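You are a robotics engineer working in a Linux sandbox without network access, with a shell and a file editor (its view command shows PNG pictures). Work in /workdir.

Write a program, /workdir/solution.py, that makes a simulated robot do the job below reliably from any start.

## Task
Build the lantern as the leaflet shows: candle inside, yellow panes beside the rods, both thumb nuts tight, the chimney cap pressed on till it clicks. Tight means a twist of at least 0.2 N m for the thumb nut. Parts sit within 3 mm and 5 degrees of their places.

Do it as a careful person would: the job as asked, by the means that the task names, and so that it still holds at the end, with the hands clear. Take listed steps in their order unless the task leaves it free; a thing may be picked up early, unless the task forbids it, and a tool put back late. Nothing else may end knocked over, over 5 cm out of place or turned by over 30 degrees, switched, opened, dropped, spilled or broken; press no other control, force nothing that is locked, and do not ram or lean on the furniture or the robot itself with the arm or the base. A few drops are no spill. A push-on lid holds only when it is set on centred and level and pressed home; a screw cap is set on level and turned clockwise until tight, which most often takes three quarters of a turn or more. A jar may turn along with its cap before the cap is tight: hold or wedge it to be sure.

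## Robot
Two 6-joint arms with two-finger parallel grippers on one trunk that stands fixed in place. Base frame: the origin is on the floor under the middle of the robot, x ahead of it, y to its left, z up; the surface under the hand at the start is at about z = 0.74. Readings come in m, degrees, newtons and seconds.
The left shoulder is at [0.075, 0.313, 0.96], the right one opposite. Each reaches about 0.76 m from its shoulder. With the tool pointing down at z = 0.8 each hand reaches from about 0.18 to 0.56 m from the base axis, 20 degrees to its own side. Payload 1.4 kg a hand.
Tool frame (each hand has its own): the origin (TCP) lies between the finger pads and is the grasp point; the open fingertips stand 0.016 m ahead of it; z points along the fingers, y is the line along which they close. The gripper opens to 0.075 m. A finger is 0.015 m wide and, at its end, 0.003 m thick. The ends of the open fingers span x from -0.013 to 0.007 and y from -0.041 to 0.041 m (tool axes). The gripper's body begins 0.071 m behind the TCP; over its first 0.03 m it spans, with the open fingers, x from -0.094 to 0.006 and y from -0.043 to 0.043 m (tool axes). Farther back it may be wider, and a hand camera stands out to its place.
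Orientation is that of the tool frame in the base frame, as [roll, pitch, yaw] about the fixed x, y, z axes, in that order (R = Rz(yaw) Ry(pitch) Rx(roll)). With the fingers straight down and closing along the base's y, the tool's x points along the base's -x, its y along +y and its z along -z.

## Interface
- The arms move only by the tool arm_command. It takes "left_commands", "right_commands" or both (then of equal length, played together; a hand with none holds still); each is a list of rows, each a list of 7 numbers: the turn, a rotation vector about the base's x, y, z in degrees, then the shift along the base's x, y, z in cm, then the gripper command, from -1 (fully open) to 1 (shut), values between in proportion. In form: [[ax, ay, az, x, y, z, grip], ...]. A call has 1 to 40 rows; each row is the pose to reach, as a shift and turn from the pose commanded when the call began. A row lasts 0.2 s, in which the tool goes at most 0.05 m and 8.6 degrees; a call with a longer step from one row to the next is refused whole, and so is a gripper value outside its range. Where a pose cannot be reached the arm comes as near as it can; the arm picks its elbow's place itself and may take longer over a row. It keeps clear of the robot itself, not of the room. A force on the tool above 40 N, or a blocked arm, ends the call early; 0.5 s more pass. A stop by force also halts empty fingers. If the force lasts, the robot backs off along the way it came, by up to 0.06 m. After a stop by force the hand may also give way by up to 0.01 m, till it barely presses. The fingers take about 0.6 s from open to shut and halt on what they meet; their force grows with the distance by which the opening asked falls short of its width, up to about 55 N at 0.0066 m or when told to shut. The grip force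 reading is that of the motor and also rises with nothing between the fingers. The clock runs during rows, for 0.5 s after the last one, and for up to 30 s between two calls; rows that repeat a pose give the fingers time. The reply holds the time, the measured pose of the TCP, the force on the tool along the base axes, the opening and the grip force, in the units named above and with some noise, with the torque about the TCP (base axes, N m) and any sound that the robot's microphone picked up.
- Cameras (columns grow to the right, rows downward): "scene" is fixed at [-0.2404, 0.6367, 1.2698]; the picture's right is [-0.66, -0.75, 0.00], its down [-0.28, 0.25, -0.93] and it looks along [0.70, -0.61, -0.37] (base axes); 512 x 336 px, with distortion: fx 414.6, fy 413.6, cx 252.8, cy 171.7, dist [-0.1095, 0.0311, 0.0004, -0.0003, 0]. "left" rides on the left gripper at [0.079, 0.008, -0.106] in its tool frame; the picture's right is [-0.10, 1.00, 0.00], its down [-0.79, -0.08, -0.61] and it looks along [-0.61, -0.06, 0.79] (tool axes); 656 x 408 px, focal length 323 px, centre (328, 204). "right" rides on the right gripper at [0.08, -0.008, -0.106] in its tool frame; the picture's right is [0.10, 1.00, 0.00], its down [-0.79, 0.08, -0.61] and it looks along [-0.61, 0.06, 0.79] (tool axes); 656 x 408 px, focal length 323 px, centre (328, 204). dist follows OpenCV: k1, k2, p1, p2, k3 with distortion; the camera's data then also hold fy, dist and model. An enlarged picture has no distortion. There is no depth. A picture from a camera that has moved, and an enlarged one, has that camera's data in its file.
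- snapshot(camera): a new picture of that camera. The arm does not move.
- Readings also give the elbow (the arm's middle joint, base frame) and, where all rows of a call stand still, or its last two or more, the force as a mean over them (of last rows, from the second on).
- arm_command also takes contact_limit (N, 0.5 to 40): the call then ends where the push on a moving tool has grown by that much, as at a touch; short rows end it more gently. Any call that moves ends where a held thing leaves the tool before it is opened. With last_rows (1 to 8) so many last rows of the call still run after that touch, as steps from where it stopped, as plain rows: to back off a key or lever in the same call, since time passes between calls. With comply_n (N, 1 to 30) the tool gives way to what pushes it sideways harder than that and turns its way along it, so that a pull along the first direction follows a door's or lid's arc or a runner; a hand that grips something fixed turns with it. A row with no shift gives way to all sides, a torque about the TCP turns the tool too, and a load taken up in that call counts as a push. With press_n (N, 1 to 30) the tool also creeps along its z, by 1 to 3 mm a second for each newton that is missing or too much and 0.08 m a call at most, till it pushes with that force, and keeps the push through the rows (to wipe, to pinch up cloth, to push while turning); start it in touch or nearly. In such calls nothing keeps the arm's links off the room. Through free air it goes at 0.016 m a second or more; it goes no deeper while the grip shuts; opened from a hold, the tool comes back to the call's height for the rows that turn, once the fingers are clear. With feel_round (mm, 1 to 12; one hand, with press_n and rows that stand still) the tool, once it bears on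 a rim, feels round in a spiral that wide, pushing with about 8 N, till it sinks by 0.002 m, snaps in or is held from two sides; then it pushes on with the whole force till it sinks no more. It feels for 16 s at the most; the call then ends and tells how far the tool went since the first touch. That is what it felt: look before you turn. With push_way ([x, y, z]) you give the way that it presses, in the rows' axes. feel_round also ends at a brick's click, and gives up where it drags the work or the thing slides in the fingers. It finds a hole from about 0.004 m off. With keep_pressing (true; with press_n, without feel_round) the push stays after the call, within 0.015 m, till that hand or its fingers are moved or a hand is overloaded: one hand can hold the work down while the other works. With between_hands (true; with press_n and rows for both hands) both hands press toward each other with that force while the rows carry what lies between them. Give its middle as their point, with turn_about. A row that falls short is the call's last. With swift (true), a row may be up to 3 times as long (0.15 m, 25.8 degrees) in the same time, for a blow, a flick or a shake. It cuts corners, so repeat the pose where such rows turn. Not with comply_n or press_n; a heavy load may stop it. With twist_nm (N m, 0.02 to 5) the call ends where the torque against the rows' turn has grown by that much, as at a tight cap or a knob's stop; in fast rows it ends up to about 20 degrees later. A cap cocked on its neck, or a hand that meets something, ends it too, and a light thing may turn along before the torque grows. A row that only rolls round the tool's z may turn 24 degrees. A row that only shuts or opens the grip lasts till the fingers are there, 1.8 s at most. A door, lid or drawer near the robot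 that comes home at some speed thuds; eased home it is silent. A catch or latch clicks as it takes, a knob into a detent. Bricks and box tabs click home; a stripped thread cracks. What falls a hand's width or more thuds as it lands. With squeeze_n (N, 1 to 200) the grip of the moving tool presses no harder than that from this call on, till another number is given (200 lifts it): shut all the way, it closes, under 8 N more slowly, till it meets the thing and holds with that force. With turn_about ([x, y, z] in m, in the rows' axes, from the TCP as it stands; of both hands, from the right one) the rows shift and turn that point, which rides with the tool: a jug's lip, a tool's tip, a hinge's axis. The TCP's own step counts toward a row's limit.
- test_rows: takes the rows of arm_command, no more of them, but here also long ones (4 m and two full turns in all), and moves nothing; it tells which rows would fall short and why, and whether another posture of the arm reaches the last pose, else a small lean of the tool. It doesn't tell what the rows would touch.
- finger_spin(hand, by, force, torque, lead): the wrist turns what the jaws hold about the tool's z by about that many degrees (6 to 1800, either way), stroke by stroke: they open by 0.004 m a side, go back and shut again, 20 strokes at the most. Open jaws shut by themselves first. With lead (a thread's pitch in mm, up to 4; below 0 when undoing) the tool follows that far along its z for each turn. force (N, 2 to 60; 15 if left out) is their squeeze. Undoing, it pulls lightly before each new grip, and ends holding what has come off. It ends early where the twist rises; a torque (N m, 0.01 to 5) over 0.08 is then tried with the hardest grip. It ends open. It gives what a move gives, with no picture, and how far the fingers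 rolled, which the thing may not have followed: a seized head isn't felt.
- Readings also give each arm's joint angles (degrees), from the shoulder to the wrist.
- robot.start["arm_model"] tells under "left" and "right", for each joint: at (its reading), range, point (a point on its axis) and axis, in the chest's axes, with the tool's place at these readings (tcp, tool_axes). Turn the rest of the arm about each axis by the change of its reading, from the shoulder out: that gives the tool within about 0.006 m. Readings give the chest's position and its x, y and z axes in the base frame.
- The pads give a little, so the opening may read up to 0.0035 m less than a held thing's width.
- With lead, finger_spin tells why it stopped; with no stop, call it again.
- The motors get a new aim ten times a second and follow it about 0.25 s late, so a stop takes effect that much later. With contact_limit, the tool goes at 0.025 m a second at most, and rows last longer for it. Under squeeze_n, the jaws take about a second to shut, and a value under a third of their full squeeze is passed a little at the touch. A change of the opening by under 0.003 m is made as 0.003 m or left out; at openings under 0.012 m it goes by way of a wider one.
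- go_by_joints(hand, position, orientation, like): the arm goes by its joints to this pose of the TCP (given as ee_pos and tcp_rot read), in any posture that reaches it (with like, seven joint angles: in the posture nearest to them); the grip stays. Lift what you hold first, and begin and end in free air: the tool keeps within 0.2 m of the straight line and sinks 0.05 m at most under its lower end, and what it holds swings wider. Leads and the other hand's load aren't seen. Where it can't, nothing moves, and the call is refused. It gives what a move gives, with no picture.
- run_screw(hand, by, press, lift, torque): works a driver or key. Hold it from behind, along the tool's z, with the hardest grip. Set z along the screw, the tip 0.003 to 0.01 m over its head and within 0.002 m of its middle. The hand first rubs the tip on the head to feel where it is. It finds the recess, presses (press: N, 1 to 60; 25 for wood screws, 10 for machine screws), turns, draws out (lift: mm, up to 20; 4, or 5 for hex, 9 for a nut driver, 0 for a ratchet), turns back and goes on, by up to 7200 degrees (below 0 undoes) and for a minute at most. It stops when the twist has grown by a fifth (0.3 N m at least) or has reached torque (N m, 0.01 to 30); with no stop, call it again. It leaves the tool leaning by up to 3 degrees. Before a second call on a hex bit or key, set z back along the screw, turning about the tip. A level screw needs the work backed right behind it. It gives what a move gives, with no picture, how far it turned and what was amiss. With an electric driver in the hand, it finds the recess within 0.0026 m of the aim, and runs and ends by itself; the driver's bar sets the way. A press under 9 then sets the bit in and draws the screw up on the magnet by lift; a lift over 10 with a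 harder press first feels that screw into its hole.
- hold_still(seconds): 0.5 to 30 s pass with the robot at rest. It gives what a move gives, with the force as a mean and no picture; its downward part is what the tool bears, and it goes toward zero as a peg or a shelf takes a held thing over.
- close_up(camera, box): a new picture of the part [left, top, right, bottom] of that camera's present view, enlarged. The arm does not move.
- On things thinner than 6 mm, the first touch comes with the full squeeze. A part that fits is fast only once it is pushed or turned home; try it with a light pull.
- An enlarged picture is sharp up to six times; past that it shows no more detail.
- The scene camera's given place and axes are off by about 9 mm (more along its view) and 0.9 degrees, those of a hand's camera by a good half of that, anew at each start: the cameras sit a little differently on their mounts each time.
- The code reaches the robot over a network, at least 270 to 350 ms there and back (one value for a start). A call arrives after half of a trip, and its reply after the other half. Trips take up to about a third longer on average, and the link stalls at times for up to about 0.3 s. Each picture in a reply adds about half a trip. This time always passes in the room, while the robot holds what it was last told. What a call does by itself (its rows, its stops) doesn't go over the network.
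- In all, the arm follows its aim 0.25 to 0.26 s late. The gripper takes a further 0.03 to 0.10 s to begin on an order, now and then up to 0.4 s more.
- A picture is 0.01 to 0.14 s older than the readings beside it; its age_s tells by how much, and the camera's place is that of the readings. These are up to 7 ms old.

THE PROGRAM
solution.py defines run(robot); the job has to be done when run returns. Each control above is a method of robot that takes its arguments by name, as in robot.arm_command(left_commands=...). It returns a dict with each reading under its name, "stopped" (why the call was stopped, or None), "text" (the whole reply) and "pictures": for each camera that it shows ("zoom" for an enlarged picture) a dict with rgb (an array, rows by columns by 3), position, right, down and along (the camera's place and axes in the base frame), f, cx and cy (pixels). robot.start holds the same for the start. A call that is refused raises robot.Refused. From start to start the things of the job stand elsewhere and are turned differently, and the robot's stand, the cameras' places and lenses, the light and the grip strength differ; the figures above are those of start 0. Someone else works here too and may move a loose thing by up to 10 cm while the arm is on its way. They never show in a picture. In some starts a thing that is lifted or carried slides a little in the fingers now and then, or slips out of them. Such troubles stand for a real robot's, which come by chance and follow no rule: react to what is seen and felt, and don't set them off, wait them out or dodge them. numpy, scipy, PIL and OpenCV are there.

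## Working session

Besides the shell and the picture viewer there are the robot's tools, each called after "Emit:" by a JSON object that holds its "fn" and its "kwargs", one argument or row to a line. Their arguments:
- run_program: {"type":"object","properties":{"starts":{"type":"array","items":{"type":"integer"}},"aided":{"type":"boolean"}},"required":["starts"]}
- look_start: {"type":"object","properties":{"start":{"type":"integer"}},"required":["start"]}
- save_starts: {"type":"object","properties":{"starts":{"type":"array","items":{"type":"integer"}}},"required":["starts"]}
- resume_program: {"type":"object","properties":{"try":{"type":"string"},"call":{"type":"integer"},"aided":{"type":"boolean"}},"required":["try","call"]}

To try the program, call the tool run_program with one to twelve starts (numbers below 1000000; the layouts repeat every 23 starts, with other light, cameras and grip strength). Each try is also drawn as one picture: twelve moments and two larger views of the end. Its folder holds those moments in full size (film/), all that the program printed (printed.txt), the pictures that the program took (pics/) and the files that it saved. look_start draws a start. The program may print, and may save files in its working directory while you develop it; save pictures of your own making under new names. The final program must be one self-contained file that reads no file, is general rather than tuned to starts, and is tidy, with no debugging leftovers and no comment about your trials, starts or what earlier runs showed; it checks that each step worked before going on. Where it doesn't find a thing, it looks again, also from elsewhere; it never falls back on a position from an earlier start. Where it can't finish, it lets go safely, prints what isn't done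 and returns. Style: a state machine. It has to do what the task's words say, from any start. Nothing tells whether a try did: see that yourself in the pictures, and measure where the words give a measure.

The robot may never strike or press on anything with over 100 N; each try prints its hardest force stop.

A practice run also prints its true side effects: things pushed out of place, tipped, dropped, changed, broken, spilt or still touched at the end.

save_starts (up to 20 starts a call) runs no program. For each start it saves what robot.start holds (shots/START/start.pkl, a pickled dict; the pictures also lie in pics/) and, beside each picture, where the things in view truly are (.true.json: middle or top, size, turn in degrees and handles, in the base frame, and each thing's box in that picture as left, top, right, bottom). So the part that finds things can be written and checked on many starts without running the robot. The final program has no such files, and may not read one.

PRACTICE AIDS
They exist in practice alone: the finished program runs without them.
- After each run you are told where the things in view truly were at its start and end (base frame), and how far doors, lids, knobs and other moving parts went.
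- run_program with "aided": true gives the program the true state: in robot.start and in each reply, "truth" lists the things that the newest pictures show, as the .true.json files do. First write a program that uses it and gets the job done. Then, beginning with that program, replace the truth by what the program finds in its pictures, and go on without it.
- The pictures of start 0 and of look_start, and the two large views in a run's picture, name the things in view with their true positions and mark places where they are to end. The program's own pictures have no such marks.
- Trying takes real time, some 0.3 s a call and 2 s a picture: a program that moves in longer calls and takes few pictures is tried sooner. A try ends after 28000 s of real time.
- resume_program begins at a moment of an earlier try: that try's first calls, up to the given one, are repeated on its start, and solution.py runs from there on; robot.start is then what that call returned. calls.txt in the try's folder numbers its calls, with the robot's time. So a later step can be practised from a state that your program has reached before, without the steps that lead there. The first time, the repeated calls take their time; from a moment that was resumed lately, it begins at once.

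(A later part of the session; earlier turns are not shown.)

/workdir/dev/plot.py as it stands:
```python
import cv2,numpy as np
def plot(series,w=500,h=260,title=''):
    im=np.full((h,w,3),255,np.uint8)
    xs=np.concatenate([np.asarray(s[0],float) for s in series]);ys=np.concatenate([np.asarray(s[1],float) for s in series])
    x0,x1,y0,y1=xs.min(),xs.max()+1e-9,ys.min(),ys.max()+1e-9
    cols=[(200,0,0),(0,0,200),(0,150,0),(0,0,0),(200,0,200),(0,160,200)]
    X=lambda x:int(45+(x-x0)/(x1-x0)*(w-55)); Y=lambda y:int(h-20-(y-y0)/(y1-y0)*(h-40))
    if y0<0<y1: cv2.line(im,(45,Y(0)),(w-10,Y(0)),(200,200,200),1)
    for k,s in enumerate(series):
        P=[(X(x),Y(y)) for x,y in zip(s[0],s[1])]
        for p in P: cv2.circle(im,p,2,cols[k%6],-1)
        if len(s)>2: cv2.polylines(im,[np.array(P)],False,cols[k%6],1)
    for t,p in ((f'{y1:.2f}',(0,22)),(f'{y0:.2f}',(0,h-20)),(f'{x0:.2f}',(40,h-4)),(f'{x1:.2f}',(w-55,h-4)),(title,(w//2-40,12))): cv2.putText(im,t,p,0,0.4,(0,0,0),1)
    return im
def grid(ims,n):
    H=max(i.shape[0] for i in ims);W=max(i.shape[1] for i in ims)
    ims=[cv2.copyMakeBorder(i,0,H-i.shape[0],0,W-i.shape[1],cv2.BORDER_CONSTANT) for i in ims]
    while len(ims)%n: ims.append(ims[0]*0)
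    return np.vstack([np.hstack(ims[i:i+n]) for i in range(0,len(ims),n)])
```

```bash
cd /workdir; cat dev/base.py dev/lib0.py dev/cal3.py dev/mont.py; cat tmp/layouts.txt | head -60; ls runs
```

```text
import glob,pickle,json,sys,os,time
for _f in sorted(glob.glob('/workdir/src/*.py')): exec(compile(open(_f).read(),_f,'exec'))
sys.path.insert(0,'/workdir/dev')
from plot import plot,grid
np.set_printoptions(precision=4,suppress=True,linewidth=200)
def campose(p): return pose(p['position'],Rotation.from_matrix(np.c_[p['right'],p['down'],p['along']]).as_matrix())
def loadpic(run,k):
    f=glob.glob(f'/workdir/runs/{run}/pics/{k:03d}_*.png')[0]
    d=json.load(open(f[:-4]+'.json')); d['rgb']=cv2.imread(f)[:,:,::-1].copy(); return d
def pic(run,k,slack=.002):
    d=loadpic(run,k); return Picture(d,campose(d),slack)
def draw(pic,items,sc=1,flip=True,txt='',sp=5):
    im=cv2.resize(pic.rgb[:,:,::-1],None,fx=sc,fy=sc,interpolation=cv2.INTER_CUBIC if sc>=1 else cv2.INTER_AREA)
    cols=[(0,0,255),(255,0,255),(255,128,0),(255,255,255),(0,255,255)]
    for i,it in enumerate(items):
        shape,T=it[:2]; P,W=facing_edges(pic,shape,T,it[2] if len(it)>2 else (),sp/min(sc,1))
        U=pic.pixels(apply(T,P))
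        for u in U[pic.shows(U)]: 
            v=(u+0.5)*sc-0.5
            cv2.circle(im,(int(round(v[0]*16)),int(round(v[1]*16))),10,cols[i%5],-1,cv2.LINE_AA,4)
    if flip: im=im[::-1,::-1].copy()
    cv2.putText(im,txt,(3,14),0,0.5,(0,255,255),1)
    return im
def show(ims,n,f='a'): cv2.imwrite(f'/workdir/tmp/{f}.png',grid(ims,n))
def bundle(make,params,views,fixed=(),reaches=(10,6,4,3,2),prior=None,psd=1.0):
    """views: list of [[(picture,key,offset)],T,blockers]; make(key,**params) (mm); fits parameters and poses"""
    names=[k for k in params if k not in fixed]; p0=dict(params)
    for reach in reaches:
        cache={}
        def shp(key,k=None,e=0):
            if (key,k,e) not in cache: cache[key,k,e]=make(key,**({**params,k:params[k]+e} if k else params))
            return cache[key,k,e]
        data=[]
        for vi,(pics,T,others) in enumerate(views):
            for pic,key in pics:
                sh=shp(key); eye=apply(inverse(T),pic.eye); sp=6*length(sh.middle-eye)/pic.f
                P,W=sh.samples(eye,sp); px,n=edge_pixels(pic,T,P,W)
                keep=pic.shows(px)&~sh.hides(eye,P,-0.12e-3)&(np.abs((W*unit(P-eye)).sum(1))<.985)
                for o in others:
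                    bk=inverse(o.pose); keep&=~o.shape.hides(apply(bk,pic.eye),apply(bk@T,P),o.margin)
                if not keep.any(): continue
                px,n=px[keep],n[keep]; off,_=pic.edges_near(px,n,reach)
                off=np.take_along_axis(off,np.abs(off).argmin(1)[:,None],1)[:,0]
                m=EdgeMatch.__new__(EdgeMatch); m.picture,m.points,m.normals=pic,P[keep],n
                Jp=m.rates(T); Js=[]
                for k in names:
                    for e in (1e-4,-1e-4):
                        P2,_=shp(key,k,e).samples(eye,sp)
                        if len(P2)==len(P): break
                    Js.append(((pic.pixels(apply(T,P2[keep]))-px)*n).sum(1)/e if len(P2)==len(P) else 0*off)
                ok=np.abs(off)<1e3; data.append((vi,np.c_[Jp,np.array(Js).T][ok],off[ok]))
        nv=6*len(views); x=np.zeros(nv+len(names))
        for it in range(8):
            H=np.diag(np.r_[np.tile(1/np.square(prior[1]) if prior else [1e4]*3+[0.1]*3,len(views)),[1/psd**2]*len(names)]); b=np.zeros(len(x))
            if prior: b[:nv]=np.diag(H)[:nv]*np.concatenate([step_between(v[1],t) for v,t in zip(views,prior[0])])
            R=[]
            for vi,J,r in data:
                ix=np.r_[6*vi:6*vi+6,nv:len(x)]; e=r-J@x[ix]; R.append(e)
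                w=1/(1+(e/max(0.6,reach*0.25))**2)**2; H[np.ix_(ix,ix)]+=J.T@(J*w[:,None]); b[ix]+=J.T@(w*r)
            x=np.linalg.solve(H,b)
        for vi,v in enumerate(views): v[1]=nudged(v[1],x[6*vi:6*vi+6])
        for k,d in zip(names,x[nv:]): params[k]+=d
    sd=np.sqrt(np.diag(np.linalg.inv(H)))[nv:]
    print('median resid %.2f'%np.median(np.abs(np.concatenate(R))),' '.join(f'{k}={params[k]:.2f}({s:.2f})' for k,s in zip(names,sd)))
    return params
import numpy as np, time, pickle
from scipy.spatial.transform import Rotation as Rot
def Rx(a): c,s=np.cos(np.radians(a)),np.sin(np.radians(a)); return np.array([[1,0,0],[0,c,-s],[0,s,c]])
def Ry(a): c,s=np.cos(np.radians(a)),np.sin(np.radians(a)); return np.array([[c,0,s],[0,1,0],[-s,0,c]])
def Rz(a): c,s=np.cos(np.radians(a)),np.sin(np.radians(a)); return np.array([[c,-s,0],[s,c,0],[0,0,1]])
R0=np.diag([-1.,1,-1])
def tool(yaw,tilt=0): return Rz(yaw)@Ry(-tilt)@R0
np.set_printoptions(precision=4,suppress=True,linewidth=200)
class B:
    def __init__(s,robot):
        s.r=robot; s.last=robot.start; s.grip={'left':-1,'right':-1}; s.log=[]; s.n=0
    def pose(s,h):
        return np.array(s.last[h+'_ee_pos']),Rot.from_euler('xyz',s.last[h+'_tcp_rot'],degrees=True).as_matrix()
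    def rec(s,name,r):
        s.n+=1
        if 'left_ee_pos' in r: s.last=r
        s.log.append((name,{k:v for k,v in r.items()}))
        return r
    def rel(s,h,d=(0,0,0),rv=(0,0,0),grip=None,step=0.03,hold=0,**kw):
        d=np.array(d,float);rv=np.array(rv,float)
        if grip is not None: s.grip[h]=grip
        n=max(1,int(np.ceil(max(np.linalg.norm(d)/step,np.linalg.norm(rv)/8))))
        rows=[[*map(float,rv*k/n),*map(float,d*100*k/n),float(s.grip[h])] for k in range(1,n+1)]
        rows+=[rows[-1]]*hold
        t=time.time()
        r=s.r.arm_command(**{h+'_commands':rows},**kw)
        r['wall']=time.time()-t
        return s.rec('move',r)
    def to(s,h,p,R,**kw):
        p0,Ra=s.pose(h)
        return s.rel(h,np.array(p)-p0,Rot.from_matrix(R@Ra.T).as_rotvec(degrees=True),**kw)
    def show(s,h,tag=''):
        l=s.last
        print(tag,'t',l['t'],l[h+'_ee_pos'],l[h+'_tcp_rot'],'F',l[h+'_force'],'M',l[h+'_moment'],'op',l[h+'_opening'],l[h+'_gripper_force'],l['stopped'],list(l.get('pictures',{})),round(l.get('wall',0),2))
    def snap(s,c): return s.rec('snap',s.r.snapshot(camera=c))
    def zoom(s,c,box): return s.rec('zoom',s.r.close_up(camera=c,box=[float(b) for b in box]))
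    def truth(s,name,r=None):
        r=r or s.r.start
        T=r['truth']
        return [t for t in T if name in t['name']]
    def save(s,f='log.pkl'): pickle.dump(s.log,open(f,'wb'))
L1=0.264;L2=np.hypot(0.245,0.06);A2=np.degrees(np.arctan2(0.06,0.245))
def ik(hand,p,R):
    sg=1 if hand=='left' else -1
    W=np.array(p)-0.1663*R[:,2]-0.044*R[:,0]-np.array([0.06,0.3*sg,0.96])
    phi=np.degrees(np.arctan2(W[1],W[0]))
    M=Rz(-phi)@R@R0
    a=np.degrees(np.arcsin(-M[1,2])); P=np.degrees(np.arctan2(M[0,2],M[2,2])); b=np.degrees(np.arctan2(M[1,0],M[1,1]))
    r=np.hypot(W[0],W[1])-0.02+0.0739*np.sin(np.radians(P)); z=W[2]+0.0739*np.cos(np.radians(P))
    d=np.hypot(r,z)
    c=np.clip((d*d-L1*L1-L2*L2)/(2*L1*L2),-1,1); e=np.degrees(np.arccos(c))
    q2=np.degrees(np.arctan2(r,z)-np.arctan2(L2*np.sin(np.radians(e)),L1+L2*c))
    q3=e+A2
    return np.array([phi,q2,q3,P+180-q2-q3,a,b])
def fk(hand,q):
    sg=1 if hand=='left' else -1
    A=Rz(q[0]); p=np.array([0.06,0.3*sg,0.96])+A@[0.02,0,0]
    A=A@Ry(q[1]); p=p+A@[0,0,L1]
    A=A@Ry(q[2]-90); p=p+A@[0.245,0,0.06]
    A=A@Ry(q[3]-90); p=p+A@[0,0,-0.0739]
    R=A@Rx(q[4])@Rz(q[5])@R0
    return p+R@[0.044,0,0.1663],R
def jac(hand,q):
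    p,R=fk(hand,q);J=np.zeros((6,6))
    for i in range(6):
        d=np.zeros(6);d[i]=1e-3
        p2,R2=fk(hand,q+d)
        J[:3,i]=(p2-p)/np.radians(1e-3);J[3:,i]=Rot.from_matrix(R2@R.T).as_rotvec()/np.radians(1e-3)
    return J
def rpose(l,h): return np.array(l[h+'_ee_pos']),Rot.from_euler('xyz',l[h+'_tcp_rot'],degrees=True).as_matrix()
def qread(l,h):
    q=np.array(l[h+'_joint angles']);sg=1 if h=='left' else -1
    return np.array([-sg*q[0],q[1],q[3],q[4],sg*(q[5]-90),sg*q[6]])
class J(B):
    def __init__(s,robot):
        super().__init__(robot); s.cmd={h:s.pose(h) for h in ('left','right')}
    def path(s,h,qs,grip=None,**kw):
        if grip is not None: s.grip[h]=grip
        p0,Ra=s.cmd[h];rows=[]
        for q in qs:
            p,R=fk(h,q); rows.append([*map(float,Rot.from_matrix(R@Ra.T).as_rotvec(degrees=True)),*map(float,(p-p0)*100),float(s.grip[h])])
        r=s.r.arm_command(**{h+'_commands':rows},**kw); s.cmd[h]=(p,R); r['qc']=np.array(qs);r['hand']=h
        return s.rec('path',r)
    def goq(s,h,q,rate=6,**kw):
        q0=ik(h,*s.cmd[h]); 
        n=max(1,int(np.ceil(np.abs(q-q0).max()/rate)))
        while True:
            qs=[q0+(q-q0)*k/n for k in range(0,n+1)]
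            P=[fk(h,x) for x in qs]
            if all(np.linalg.norm(a[0]-b[0])<0.045 and Rot.from_matrix(a[1]@b[1].T).magnitude()<np.radians(8.3) for a,b in zip(P,P[1:])): break
            n+=1
        return s.path(h,qs[1:],**kw)
class K(J):
    def go(s,h,p,R,**kw): return s.goq(h,ik(h,np.array(p,float),R),**kw)
    def line(s,h,d,rv=(0,0,0),step=0.02,**kw):
        p,R=s.cmd[h]; d=np.array(d,float); rv=np.array(rv,float)
        n=max(1,int(np.ceil(max(np.linalg.norm(d)/step,np.linalg.norm(rv)/6))))
        r=s.path(h,[ik(h,p+d*k/n,Rot.from_rotvec(rv*k/n,degrees=True).as_matrix()@R) for k in range(1,n+1)],**kw)
        if r['stopped']: s.cmd[h]=s.pose(h)
        return r
    def shut(s,h,g,**kw): return s.line(h,[0,0,0],grip=g,**kw)
    def look(s,h,P,z=3):
        c=s.snap(h)['pictures'][h]; v=np.array(P)-c['position']; d=v@c['along']
        u,w=c['cx']+c['f']*(v@c['right'])/d,c['cy']+c['f']*(v@c['down'])/d
        a,b=328/z,204/z; u=np.clip(u,a,656-a); w=np.clip(w,b,408-b)
        return s.zoom(h,[u-a,w-b,u+a,w+b])
def feasible(h,p,R,m=0):
    q=ik(h,np.array(p,float),R)
    return np.linalg.norm(fk(h,q)[0]-p)<1e-4 and q[2]>35 and abs(q[3])<84 and abs(q[4])<80 and abs(q[5])<112
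from base import *
import lib0
from scipy.optimize import least_squares
OUT=[]
for run in ('009_start1','009_start2','009_start12'):
    R=pickle.load(open(f'../tmp/cal_{run}.pkl','rb')); L=pickle.load(open(f'../runs/{run}/log.pkl','rb'))
    for h in ('left','right'):
        rows=[r for r in R if r['h']==h and r['share']>.69]
        M=rows[0]['M']; c=Calibration(h,M)
        i=[i for i,(n,r) in enumerate(L[:-8]) if n=='snap' and h in r['pictures']][-1]
        p=Picture(L[i][1]['pictures'][h],M,5e-5); sh=make_hand(L[i-1][1][h+'_opening'])
        T=search(p,sh,[pose((0,0,z)) for z in (-.008,0,.008)],36,4,keep_height=False)[0][1]
        f=fit_edges([p],sh,T,spread(.004,.35),reaches=(20,12,6,3),prior=np.eye(4)); Mf=inverse(f.pose)@M
        assert np.allclose(forward(h,rows[0]['q']),rows[0]['Tt'],atol=2e-3) and np.allclose(backward(h,rows[0]['Tt']),rows[0]['q'],atol=1e-3)
        for usef in (0,1):
            sd=c.DOUBT.copy(); sd[6:12]=[.1,20,20,30,30,30]; sd[12:18]=spread(.004,1)
            def res(x,full=False):
                E=np.array([step_between(inverse(c.tool(r['q'],x)@c.mount(x))@nudged(r['Tb'],np.r_[x[24:26],0,0,0,x[26]]),r['T'])*[1e3,1e3,1e3,1,1,1] for r in rows])
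                d=step_between(c.mount(x),Mf)
                return (E,d) if full else np.r_[(E/[.7,.7,.7,.15,.15,.15]).ravel(),(x[:24]-c.MEAN)/sd,x[24:]/[4e-4,4e-4,.3],usef*d/spread(.0005,.3)]
            o=least_squares(res,np.r_[c.MEAN,0,0,0],loss='soft_l1',x_scale=np.r_[sd,1e-3,1e-3,1]); x=o.x; E,d=res(x,True)
            if not usef: print(run,h,'finger share %.2f'%f.share,'finger-kin mount (tool axes mm)',(origin(Mf)-origin(c.mount(x)))*1e3,d[3:].round(2))
        print('   rms',E.std(0).round(2),'off',x[:6].round(1),'flex',x[7:12].round(1),'root',(x[12:18]*[1e3,1e3,1e3,1,1,1]).round(1)); OUT.append(x)
print(np.mean(OUT,0),np.std(OUT,0))
import sys,cv2,glob,numpy as np
sys.path.insert(0,'/workdir/dev')
from plot import grid
d=sys.argv[1]; n=int(sys.argv[2]); sc=float(sys.argv[3]); ims=[]
for k in sys.argv[4:]:
    f=glob.glob(f'/workdir/runs/{d}/pics/{int(k):03d}_*.png')[0] if k.isdigit() else glob.glob(f'/workdir/runs/{d}/{k}')[0]
    im=cv2.imread(f)
    if 'scene' not in f and k.isdigit(): im=im[::-1,::-1].copy()
    im=cv2.resize(im,None,fx=sc,fy=sc,interpolation=cv2.INTER_CUBIC if sc>1 else cv2.INTER_AREA)
    cv2.putText(im,k,(3,14),0,0.5,(0,255,255),1); ims.append(im)
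cv2.imwrite('/workdir/tmp/a.png',grid(ims,n))
--- 0 [0.2365, 0.4901, 0.9651] [0.3169, -0.1086, 0.9654] [0.0001, 0.0, 0.9598] [-0.2404  0.6367  1.2698]
   chimney cap [0.479, -0.353, 0.757] [0.034, 0.034, 0.024] 7.0 22
   lantern base [0.486, 0.076, 0.813] [0.188, 0.134, 0.146] -106.0 0
   lantern roof [0.603, -0.239, 0.781] [0.188, 0.134, 0.062] -95.0 0
   pillar candle [0.371, -0.104, 0.77] [0.038, 0.038, 0.06] -67.0 0
   square parts board [0.568, -0.236, 0.745] [0.22, 0.22, 0.01] -95.0 0
   teal t-shirt [0.503, 0.589, 0.772] None None None
   thumb nut [0.39, -0.193, 0.747] [0.026, 0.026, 0.015] 150.0 0
   thumb nut [0.491, -0.257, 0.757] [0.026, 0.026, 0.015] 85.0 0
   gro [0.453, 0.258] -90.0 gro [0.499, 0.258] -90.0 gro [0.545, 0.258] -90.0 gro [0.591, 0.258] -90.0 red [0.543, 0.364] -90.0 red [0.589, 0.364] -90.0 yel [0.454, 0.364] -90.0 yel [0.5, 0.364] -90.0
--- 1 [0.238, 0.4917, 0.9645] [0.3208, -0.0901, 0.9648] [-0.0001, -0.0001, 0.9599] [ 0.2016 -0.8988  1.1265]
   chimney cap [0.446, -0.32, 0.758] [0.034, 0.034, 0.024] 8.0 25
   lantern base [0.475, 0.079, 0.813] [0.188, 0.134, 0.146] -76.0 0
   lantern roof [0.632, -0.312, 0.781] [0.188, 0.134, 0.062] -157.0 0
   pillar candle [0.4, -0.108, 0.77] [0.038, 0.038, 0.06] -123.0 0
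   square parts board [0.565, -0.227, 0.745] [0.22, 0.22, 0.01] -88.0 0
   teal t-shirt [0.503, 0.589, 0.772] None None None
   thumb nut [0.491, -0.256, 0.757] [0.026, 0.026, 0.015] 92.0 0
   thumb nut [0.503, -0.176, 0.757] [0.026, 0.026, 0.015] 30.0 0
   gro [0.441, 0.264] -98.0 gro [0.486, 0.258] -98.0 gro [0.532, 0.251] -98.0 gro [0.577, 0.245] -98.0 red [0.545, 0.356] -98.0 red [0.591, 0.35] -98.0 yel [0.457, 0.369] -98.0 yel [0.503, 0.363] -98.0
--- 2 [0.2599, 0.4632, 0.9908] [0.3051, -0.138, 1.0121] [-0.0001, 0.0, 0.9601] [ 0.1141 -0.8396  1.1901]
   chimney cap [0.494, -0.414, 0.752] [0.034, 0.034, 0.024] 11.0 0
   lantern base [0.494, 0.018, 0.813] [0.188, 0.134, 0.146] -111.0 0
   lantern roof [0.646, -0.326, 0.781] [0.188, 0.134, 0.062] 176.0 0
   pillar candle [0.415, -0.225, 0.77] [0.038, 0.038, 0.06] 141.0 0
   square parts board [0.56, -0.26, 0.745] [0.22, 0.22, 0.01] -90.0 0
   teal t-shirt [0.503, 0.539, 0.772] None None None
   thumb nut [0.485, -0.287, 0.757] [0.026, 0.026, 0.015] 90.0 0
   thumb nut [0.501, -0.243, 0.757] [0.026, 0.026, 0.015] 38.0 0
   gro [0.466, 0.182] -81.0 gro [0.512, 0.189] -81.0 gro [0.557, 0.197] -81.0 gro [0.603, 0.204] -81.0 red [0.539, 0.301] -81.0 red [0.584, 0.308] -81.0 yel [0.451, 0.287] -81.0 yel [0.497, 0.294] -81.0
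--- 3 [0.2479, 0.4861, 0.9999] [0.3091, -0.1192, 0.9655] [-0.0, -0.0001, 0.96] [0.2474 0.9036 1.2772]
   chimney cap [0.489, -0.341, 0.752] [0.034, 0.034, 0.024] -132.0 0
   lantern base [0.466, 0.041, 0.813] [0.188, 0.134, 0.146] -108.0 0
   lantern roof [0.644, -0.244, 0.781] [0.188, 0.134, 0.062] 98.0 0
   pillar candle [0.524, -0.171, 0.78] [0.038, 0.038, 0.06] 169.0 0
   square parts board [0.55, -0.202, 0.745] [0.22, 0.22, 0.01] -88.0 0
   teal t-shirt [0.503, 0.589, 0.772] None None None
   thumb nut [0.419, -0.193, 0.747] [0.026, 0.026, 0.015] 139.0 0
   thumb nut [0.476, -0.232, 0.757] [0.026, 0.026, 0.015] 92.0 0
   gro [0.482, 0.251] -91.0 gro [0.528, 0.251] -91.0 gro [0.574, 0.25] -91.0 gro [0.62, 0.25] -91.0 red [0.573, 0.356] -91.0 red [0.619, 0.356] -91.0 yel [0.484, 0.357] -91.0 yel [0.53, 0.356] -91.0
--- 4 [0.2227, 0.5067, 0.9652] [0.292, -0.4158, 0.963] [0.0001, 0.0, 0.9599] [0.1284 0.1947 1.8139]
   chimney cap [0.471, -0.319, 0.752] [0.034, 0.034, 0.024] 44.0 0
   lantern base [0.464, 0.115, 0.813] [0.188, 0.134, 0.146] -102.0 0
   lantern roof [0.626, -0.247, 0.781] [0.188, 0.134, 0.062] -57.0 0
   pillar candle [0.401, -0.082, 0.77] [0.038, 0.038, 0.06] 16.0 0
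   striped cloth [0.477, -0.465, 0.761] None None None
   teal t-shirt [0.503, 0.639, 0.772] None None None
   thumb nut [0.459, -0.099, 0.757] [0.026, 0.026, 0.015] -152.0 0
   thumb nut [0.485, -0.187, 0.757] [0.026, 0.026, 0.015] 90.0 0
   gro [0.461, 0.29] -93.0 gro [0.507, 0.288] -93.0 gro [0.553, 0.286] -93.0 gro [0.598, 0.283] -93.0 red [0.556, 0.392] -93.0 red [0.602, 0.389] -93.0 yel [0.467, 0.396] -93.0 yel [0.513, 0.394] -93.0
--- 5 [0.1972, 0.5238, 1.028] [0.3029, -0.3858, 0.9637] [-0.0, -0.0, 0.96] [-0.0307  0.8918  1.1003]
   chimney cap [0.466, -0.255, 0.752] [0.034, 0.034, 0.024] 95.0 0
   lantern base [0.505, 0.171, 0.813] [0.188, 0.134, 0.146] -76.0 0
   lantern roof [0.595, -0.11, 0.781] [0.188, 0.134, 0.062] -90.0 0
   pillar candle [0.397, 0.013, 0.77] [0.038, 0.038, 0.06] 74.0 0
   striped cloth [0.477, -0.415, 0.761] None None None
   teal t-shirt [0.503, 0.689, 0.772] None None None
   thumb nut [0.383, -0.076, 0.747] [0.026, 0.026, 0.015] -153.0 0
   thumb nut [0.485, -0.137, 0.757] [0.026, 0.026, 0.015] 90.0 0
   gro [0.43, 0.381] -108.0 gro [0.473, 0.366] -108.0 gro [0.517, 0.352] -108.0 gro [0.561, 0.337] -108.0 red [0.549, 0.453] -108.0 red [0.593, 0.439] -108.0 yel [0.465, 0.481] -108.0 yel [0.508, 0.467] -108.0
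003_start11
004_start0
005_start0
005_start5
006_start0
007_start1
008_start1
009_start1
009_start12
009_start2
010_start0
010_start5
011_start3
011_start7
012_start12
012_start21
```

View /workdir/start0/pics/000_scene.png

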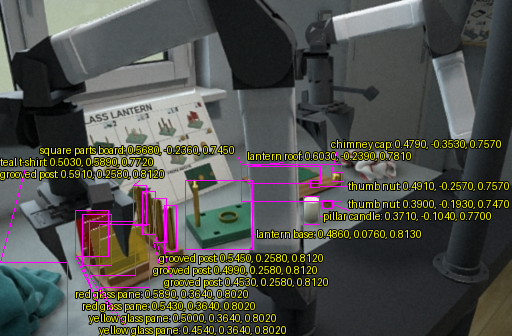

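```bash
cd /workdir; ls shots/0 shots/0/pics; cat shots/0/pics/*scene*.true.json | head -c 2500; echo; ls runs/009_start1/pics | head -50 | tr '\n' ' '; python3 dev/mont.py 009_start1 3 0.8 2 6 10 14 18 22 2>&1 | tail -2; cat runs/011_start3/calls.txt | head -20
```

```text
shots/0:
pics
start.pkl

shots/0/pics:
000_left.json
000_left.png
000_left.true.json
000_right.json
000_right.png
000_right.true.json
000_scene.json
000_scene.png
000_scene.true.json
{"time_s": 0.0, "things": [{"name": "lantern base", "centre": [0.486, 0.076, 0.813], "size": [0.188, 0.134, 0.146], "yaw": -106.0, "tilt": 0, "foot_top_z": [0.74, 0.886], "box": [185, 180, 252, 249]}, {"name": "grooved post", "centre": [0.591, 0.258, 0.812], "size": [0.014, 0.014, 0.124], "yaw": -90.0, "tilt": 0, "foot_top_z": [0.75, 0.874], "box": [133, 185, 146, 225]}, {"name": "grooved post", "centre": [0.545, 0.258, 0.812], "size": [0.014, 0.014, 0.124], "yaw": -90.0, "tilt": 0, "foot_top_z": [0.75, 0.874], "box": [142, 191, 155, 234]}, {"name": "grooved post", "centre": [0.499, 0.258, 0.812], "size": [0.014, 0.014, 0.124], "yaw": -90.0, "tilt": 0, "foot_top_z": [0.75, 0.874], "box": [153, 198, 166, 242]}, {"name": "grooved post", "centre": [0.453, 0.258, 0.812], "size": [0.014, 0.014, 0.124], "yaw": -90.0, "tilt": 0, "foot_top_z": [0.75, 0.874], "box": [164, 205, 176, 251]}, {"name": "red glass pane", "centre": [0.589, 0.364, 0.802], "size": [0.093, 0.003, 0.105], "yaw": -90.0, "tilt": 2, "foot_top_z": [0.75, 0.855], "box": [75, 210, 108, 256]}, {"name": "red glass pane", "centre": [0.543, 0.364, 0.802], "size": [0.093, 0.003, 0.105], "yaw": -90.0, "tilt": 2, "foot_top_z": [0.75, 0.855], "box": [82, 214, 111, 265]}, {"name": "yellow glass pane", "centre": [0.5, 0.364, 0.802], "size": [0.093, 0.003, 0.105], "yaw": -90.0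, "tilt": 2, "foot_top_z": [0.75, 0.855], "box": [89, 221, 135, 275]}, {"name": "yellow glass pane", "centre": [0.454, 0.364, 0.802], "size": [0.093, 0.003, 0.105], "yaw": -90.0, "tilt": 2, "foot_top_z": [0.75, 0.855], "box": [99, 224, 149, 287]}, {"name": "pillar candle", "centre": [0.371, -0.104, 0.77], "size": [0.038, 0.038, 0.06], "yaw": -67.0, "tilt": 0, "foot_top_z": [0.74, 0.8], "box": [303, 196, 319, 224]}, {"name": "lantern roof", "centre": [0.603, -0.239, 0.781], "size": [0.188, 0.134, 0.062], "yaw": -95.0, "tilt": 0, "foot_top_z": [0.75, 0.812], "box": [247, 166, 320, 183]}, {"name": "thumb nut", "centre": [0.39, -0.193, 0.747], "size": [0.026, 0.026, 0.015], "yaw": 150.0, "tilt": 0, "foot_top_z": [0.74, 0.755], "box": [322, 200, 332, 208]}, {"name": "thumb nut", "centre": [0.491, -0.257, 0.757], "size": [0.026, 0.026, 0.015], "yaw": 85.0, "tilt": 0, "foot_top_z": [0.75, 0.765], "box": [310, 180, 319, 187]}, {"name": "chimney cap", "centre": [0.479, -0.353, 0.757], "size": [0.034, 0.034, 0.024], "yaw": 7.0, "tilt": 22, "foot_top_z": [0.739, 0.776], "box": [331, 172, 343, 181]}, {"name": "teal t-shirt", "centre": [0.503, 0.589,
000_left.json 000_left.png 000_right.json 000_right.png 000_scene.json 000_scene.png 008_zoom.json 008_zoom.png 012_zoom.json 012_zoom.png 016_zoom.json 016_zoom.png 020_zoom.json 020_zoom.png 023_zoom.json 023_zoom.png 027_zoom.json 027_zoom.png 030_zoom.json 030_zoom.png 034_zoom.json 034_zoom.png 038_zoom.json 038_zoom.png 042_zoom.json 042_zoom.png 045_zoom.json 045_zoom.png 049_zoom.json 049_zoom.png 053_zoom.json 053_zoom.png 056_zoom.json 056_zoom.png 060_zoom.json 060_zoom.png 064_zoom.json 064_zoom.png 068_zoom.json 068_zoom.png 071_zoom.json 071_zoom.png 075_zoom.json 075_zoom.png 079_zoom.json 079_zoom.png 082_zoom.json 082_zoom.png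 086_zoom.json 086_zoom.png       ~~~~~~~~~~~~~~~~~~~~~~~~~~~~~~~~~~~~~~~~~~~~~~~~~~~~~~~^^^
IndexError: list index out of range
1 1.5 s arm_command
2 4.0 s arm_command
3 4.4 s snapshot
4 5.1 s snapshot
5 8.2 s arm_command
6 8.6 s snapshot
7 9.1 s close_up
8 11.6 s arm_command
9 11.9 s snapshot
10 12.5 s close_up
11 16.6 s arm_command
12 16.9 s snapshot
13 17.5 s close_up
14 20.1 s arm_command
15 20.5 s snapshot
16 21.1 s close_up
17 23.8 s arm_command
18 24.1 s snapshot
19 24.7 s close_up
20 28.8 s arm_command
```

```bash
cd /workdir; python3 - <<'E'
import pickle,numpy as np
s=pickle.load(open('shots/0/start.pkl','rb'))
for k,v in s.items():
    if k not in('pictures','arm_model','text'): print(k,v)
print(s['text'][:1500])
print({k:(v if k!='rgb' else v.shape) for k,v in s['pictures']['left'].items()})
L=pickle.load(open('runs/011_start3/log.pkl','rb'))
for n,r in L[:6]: print(n,[k for k in r])
for n,r in L:
    if n=='path': print(r['text']); break
for n,r in L:
    if n=='zoom': print(r['text'],{k:(v if k!='rgb' else v.shape) for k,v in r['pictures']['zoom'].items()}); break
E
grep -v '^   [a-z]' tmp/layouts.txt | cut -c1-70 | head -30
```

```text
stopped None
t 0.0
left_ee_pos [0.2365, 0.4901, 0.9651]
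left_tcp_rot [179.0, 0.0, -179.9]
left_force [-0.5, -0.7, 0.2]
left_moment [-0.01, 0.0, -0.03]
left_opening 0.075
left_gripper_force 0.1
left_joint angles [-40.3, 3.7, 0.0, 104.2, 71.5, 90.8, -40.2]
left_elbow [0.088, 0.3241, 1.223]
right_ee_pos [0.3169, -0.1086, 0.9654]
right_tcp_rot [179.9, 0.4, -179.8]
right_force [-0.2, -0.5, -0.2]
right_moment [0.0, 0.0, 0.0]
right_opening 0.075
right_gripper_force 0.1
right_joint angles [32.5, 18.2, 0.0, 86.6, 74.7, 90.1, 32.3]
right_elbow [0.147, -0.2449, 1.2109]
chest position [0.0001, 0.0, 0.9598]
chest axes [[1.0, 0.0004, 0.0], [-0.0004, 1.0, 0.0], [0.0, 0.0, 1.0]]
t: 0.0
left_ee_pos: [0.2365, 0.4901, 0.9651]
left_tcp_rot: [179.0, 0.0, -179.9]
left_force: [-0.5, -0.7, 0.2]
left_moment: [-0.01, 0.0, -0.03]
left_opening: 0.075
left_gripper_force: 0.1
left_joint angles: [-40.3, 3.7, 0.0, 104.2, 71.5, 90.8, -40.2]
left_elbow: [0.088, 0.3241, 1.223]
right_ee_pos: [0.3169, -0.1086, 0.9654]
right_tcp_rot: [179.9, 0.4, -179.8]
right_force: [-0.2, -0.5, -0.2]
right_moment: [0.0, 0.0, 0.0]
right_opening: 0.075
right_gripper_force: 0.1
right_joint angles: [32.5, 18.2, 0.0, 86.6, 74.7, 90.1, 32.3]
right_elbow: [0.147, -0.2449, 1.2109]
chest position: [0.0001, 0.0, 0.9598]
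chest axes: [[1.0, 0.0004, 0.0], [-0.0004, 1.0, 0.0], [0.0, 0.0, 1.0]]
{'position': array([0.1571, 0.4957, 1.0717]), 'right': array([0.0942, 0.9954, 0.0188]), 'down': array([ 0.7891, -0.0862,  0.6082]), 'along': array([ 0.607 , -0.0425, -0.7936]), 'f': 323.0, 'cx': 328.0, 'cy': 204.0, 'age_s': 0.048, 'rgb': (408, 656, 3)}
path ['stopped', 'text', 't', 'left_ee_pos', 'left_tcp_rot', 'left_force', 'left_moment', 'left_opening', 'left_gripper_force', 'left_joint angles', 'left_elbow', 'right_ee_pos', 'right_tcp_rot', 'right_force', 'right_moment', 'right_opening', 'right_gripper_force', 'right_joint angles', 'right_elbow', "left joints allow a turn about the tool's z of", 'chest position', 'chest axes', 'truth', 'pictures', 'qc', 'hand']
path ['stopped', 'text', 't', 'left_ee_pos', 'left_tcp_rot', 'left_force', 'left_moment', 'left_opening', 'left_gripper_force', 'left_joint angles', 'left_elbow', 'right_ee_pos', 'right_tcp_rot', 'right_force', 'right_moment', 'right_opening', 'right_gripper_force', 'right_joint angles', 'right_elbow', "right joints allow a turn about the tool's z of", 'chest position', 'chest axes', 'truth', 'pictures', 'qc', 'hand']
snap ['stopped', 'text', 'taken', 'truth', 'pictures']
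snap ['stopped', 'text', 'taken', 'truth', 'pictures']
path ['stopped', 'text', 't', 'left_ee_pos', 'left_tcp_rot', 'left_force', 'left_moment', 'left_opening', 'left_gripper_force', 'left_joint angles', 'left_elbow', 'right_ee_pos', 'right_tcp_rot', 'right_force', 'right_moment', 'right_opening', 'right_gripper_force', 'right_joint angles', 'right_elbow', "right joints allow a turn about the tool's z of", 'chest position', 'chest axes', 'truth', 'pictures', 'qc', 'hand']
snap ['stopped', 'text', 'taken', 'truth', 'pictures']
t: 1.5
left_ee_pos: [0.2494, 0.4019, 1.0002]
left_tcp_rot: [179.7, 14.8, 179.8]
left_force: [0.1, 2.4, -0.6]
left_moment: [0.01, 0.05, -0.06]
left_opening: 0.0749
left_gripper_force: 0.0
left_joint angles: [-28.0, -16.0, 0.0, 112.9, 69.9, 83.3, -27.4]
left_elbow: [0.0131, 0.275, 1.2141]
right_ee_pos: [0.3091, -0.1193, 0.9655]
right_tcp_rot: [-179.7, -1.0, -179.9]
right_force: [0.9, 0.0, -0.4]
right_moment: [-0.01, -0.02, -0.04]
right_opening: 0.0749
right_gripper_force: 0.0
right_joint angles: [31.5, 16.8, 0.0, 88.7, 75.5, 89.7, 31.5]
right_elbow: [0.1418, -0.25, 1.213]
left joints allow a turn about the tool's z of: [90.0, -160.0]
chest position: [-0.0, -0.0001, 0.96]
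chest axes: [[1.0, 0.0, 0.0], [0.0, 1.0, 0.0], [0.0, 0.0, 1.0]]
5.00 times; it has an f, cx and cy of its own {'position': array([ 0.3844, -0.3399,  0.9718]), 'right': array([-0.0064,  1.    , -0.0065]), 'down': array([0.7156, 0.0092, 0.6985]), 'along': array([ 6.985e-01, -2.000e-04, -7.156e-01]), 'f': 1615.0, 'cx': 330.5, 'cy': 755.5, 'age_s': 0.035, 'rgb': (408, 656, 3)}
--- 0 [0.2365, 0.4901, 0.9651] [0.3169, -0.1086, 0.9654] [0.0001, 0.0,
--- 1 [0.238, 0.4917, 0.9645] [0.3208, -0.0901, 0.9648] [-0.0001, -0.0
--- 2 [0.2599, 0.4632, 0.9908] [0.3051, -0.138, 1.0121] [-0.0001, 0.0,
--- 3 [0.2479, 0.4861, 0.9999] [0.3091, -0.1192, 0.9655] [-0.0, -0.000
--- 4 [0.2227, 0.5067, 0.9652] [0.292, -0.4158, 0.963] [0.0001, 0.0, 0
--- 5 [0.1972, 0.5238, 1.028] [0.3029, -0.3858, 0.9637] [-0.0, -0.0, 0
--- 6 [0.2621, 0.4654, 0.9646] [0.3042, -0.1356, 0.9867] [0.0001, -0.0
--- 7 [0.2419, 0.4881, 0.9644] [0.313, -0.1176, 0.9653] [0.0001, -0.00
--- 8 [0.2786, 0.4428, 0.9906] [0.2776, -0.1856, 1.0222] [0.0001, -0.0
--- 9 [0.2712, 0.4486, 1.0154] [0.3026, -0.1421, 0.9656] [-0.0001, 0.0
--- 10 [0.2618, 0.4608, 1.0192] [0.3491, -0.1873, 0.9654] [0.0002, 0.0
--- 11 [0.274, 0.4443, 1.0069] [0.2462, -0.4797, 1.0171] [-0.0003, 0.0
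--- 12 [0.2567, 0.4698, 1.0056] [0.3126, -0.1175, 0.9652] [-0.0001, -0
--- 13 [0.2705, 0.4502, 0.9643] [0.3139, -0.1192, 0.9652] [0.0001, -0.
--- 14 [0.2759, 0.442, 0.9642] [0.2996, -0.147, 0.9656] [0.0001, 0.0, 
--- 15 [0.271, 0.4556, 0.9648] [0.2537, -0.4758, 0.9643] [-0.0, -0.000
--- 16 [0.2439, 0.4881, 0.9636] [0.2775, -0.4387, 0.9884] [-0.0, -0.0,
--- 17 [0.201, 0.5211, 0.9662] [0.3024, -0.3916, 0.9625] [-0.0003, -0.
--- 18 [0.275, 0.4465, 0.9642] [0.3316, -0.2134, 0.9654] [0.0, 0.0002,
--- 19 [0.2678, 0.4506, 0.9639] [0.3029, -0.1386, 0.9649] [-0.0001, 0.
--- 20 [0.2417, 0.4858, 0.9946] [0.2777, -0.4386, 0.9636] [0.0001, 0.0
--- 21 [0.2738, 0.4469, 1.0109] [0.332, -0.2084, 0.9658] [-0.0, 0.0002
--- 22 [0.2392, 0.4905, 0.9631] [0.2815, -0.4331, 0.9647] [0.0001, 0.0
```

```bash
cd /workdir; ls runs/011_start3/pics | grep png | tr '\n' ' '; python3 dev/mont.py 011_start3 2 1 3 4 6 9 12 15
```

```text
000_left.png 000_right.png 000_scene.png 003_left.png 004_right.png 007_right.png 008_zoom.png 011_right.png 012_zoom.png 014_right.png 016_zoom.png 018_right.png 019_zoom.png 022_right.png 023_zoom.png 026_right.png 027_zoom.png 030_right.png 031_zoom.png 033_right.png 034_zoom.png 037_right.png 038_zoom.png 040_right.png 041_zoom.png 044_right.png 045_zoom.png 048_right.png 049_zoom.png 053_left.png 054_zoom.png 056_left.png 057_zoom.png 060_left.png 061_zoom.png 066_right.png 068_right.png 075_right.png 080_right.png 081_scene.png 083_left.png Traceback (most recent call last):
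  File "/workdir/dev/mont.py", line 6, in <module>
    f=glob.glob(f'/workdir/runs/{d}/pics/{int(k):03d}_*.png')[0] if k.isdigit() else glob.glob(f'/workdir/runs/{d}/{k}')[0]
      ~~~~~~~~~~~~~~~~~~~~~~~~~~~~~~~~~~~~~~~~~~~~~~~~~~~~~~~^^^
IndexError: list index out of range
```

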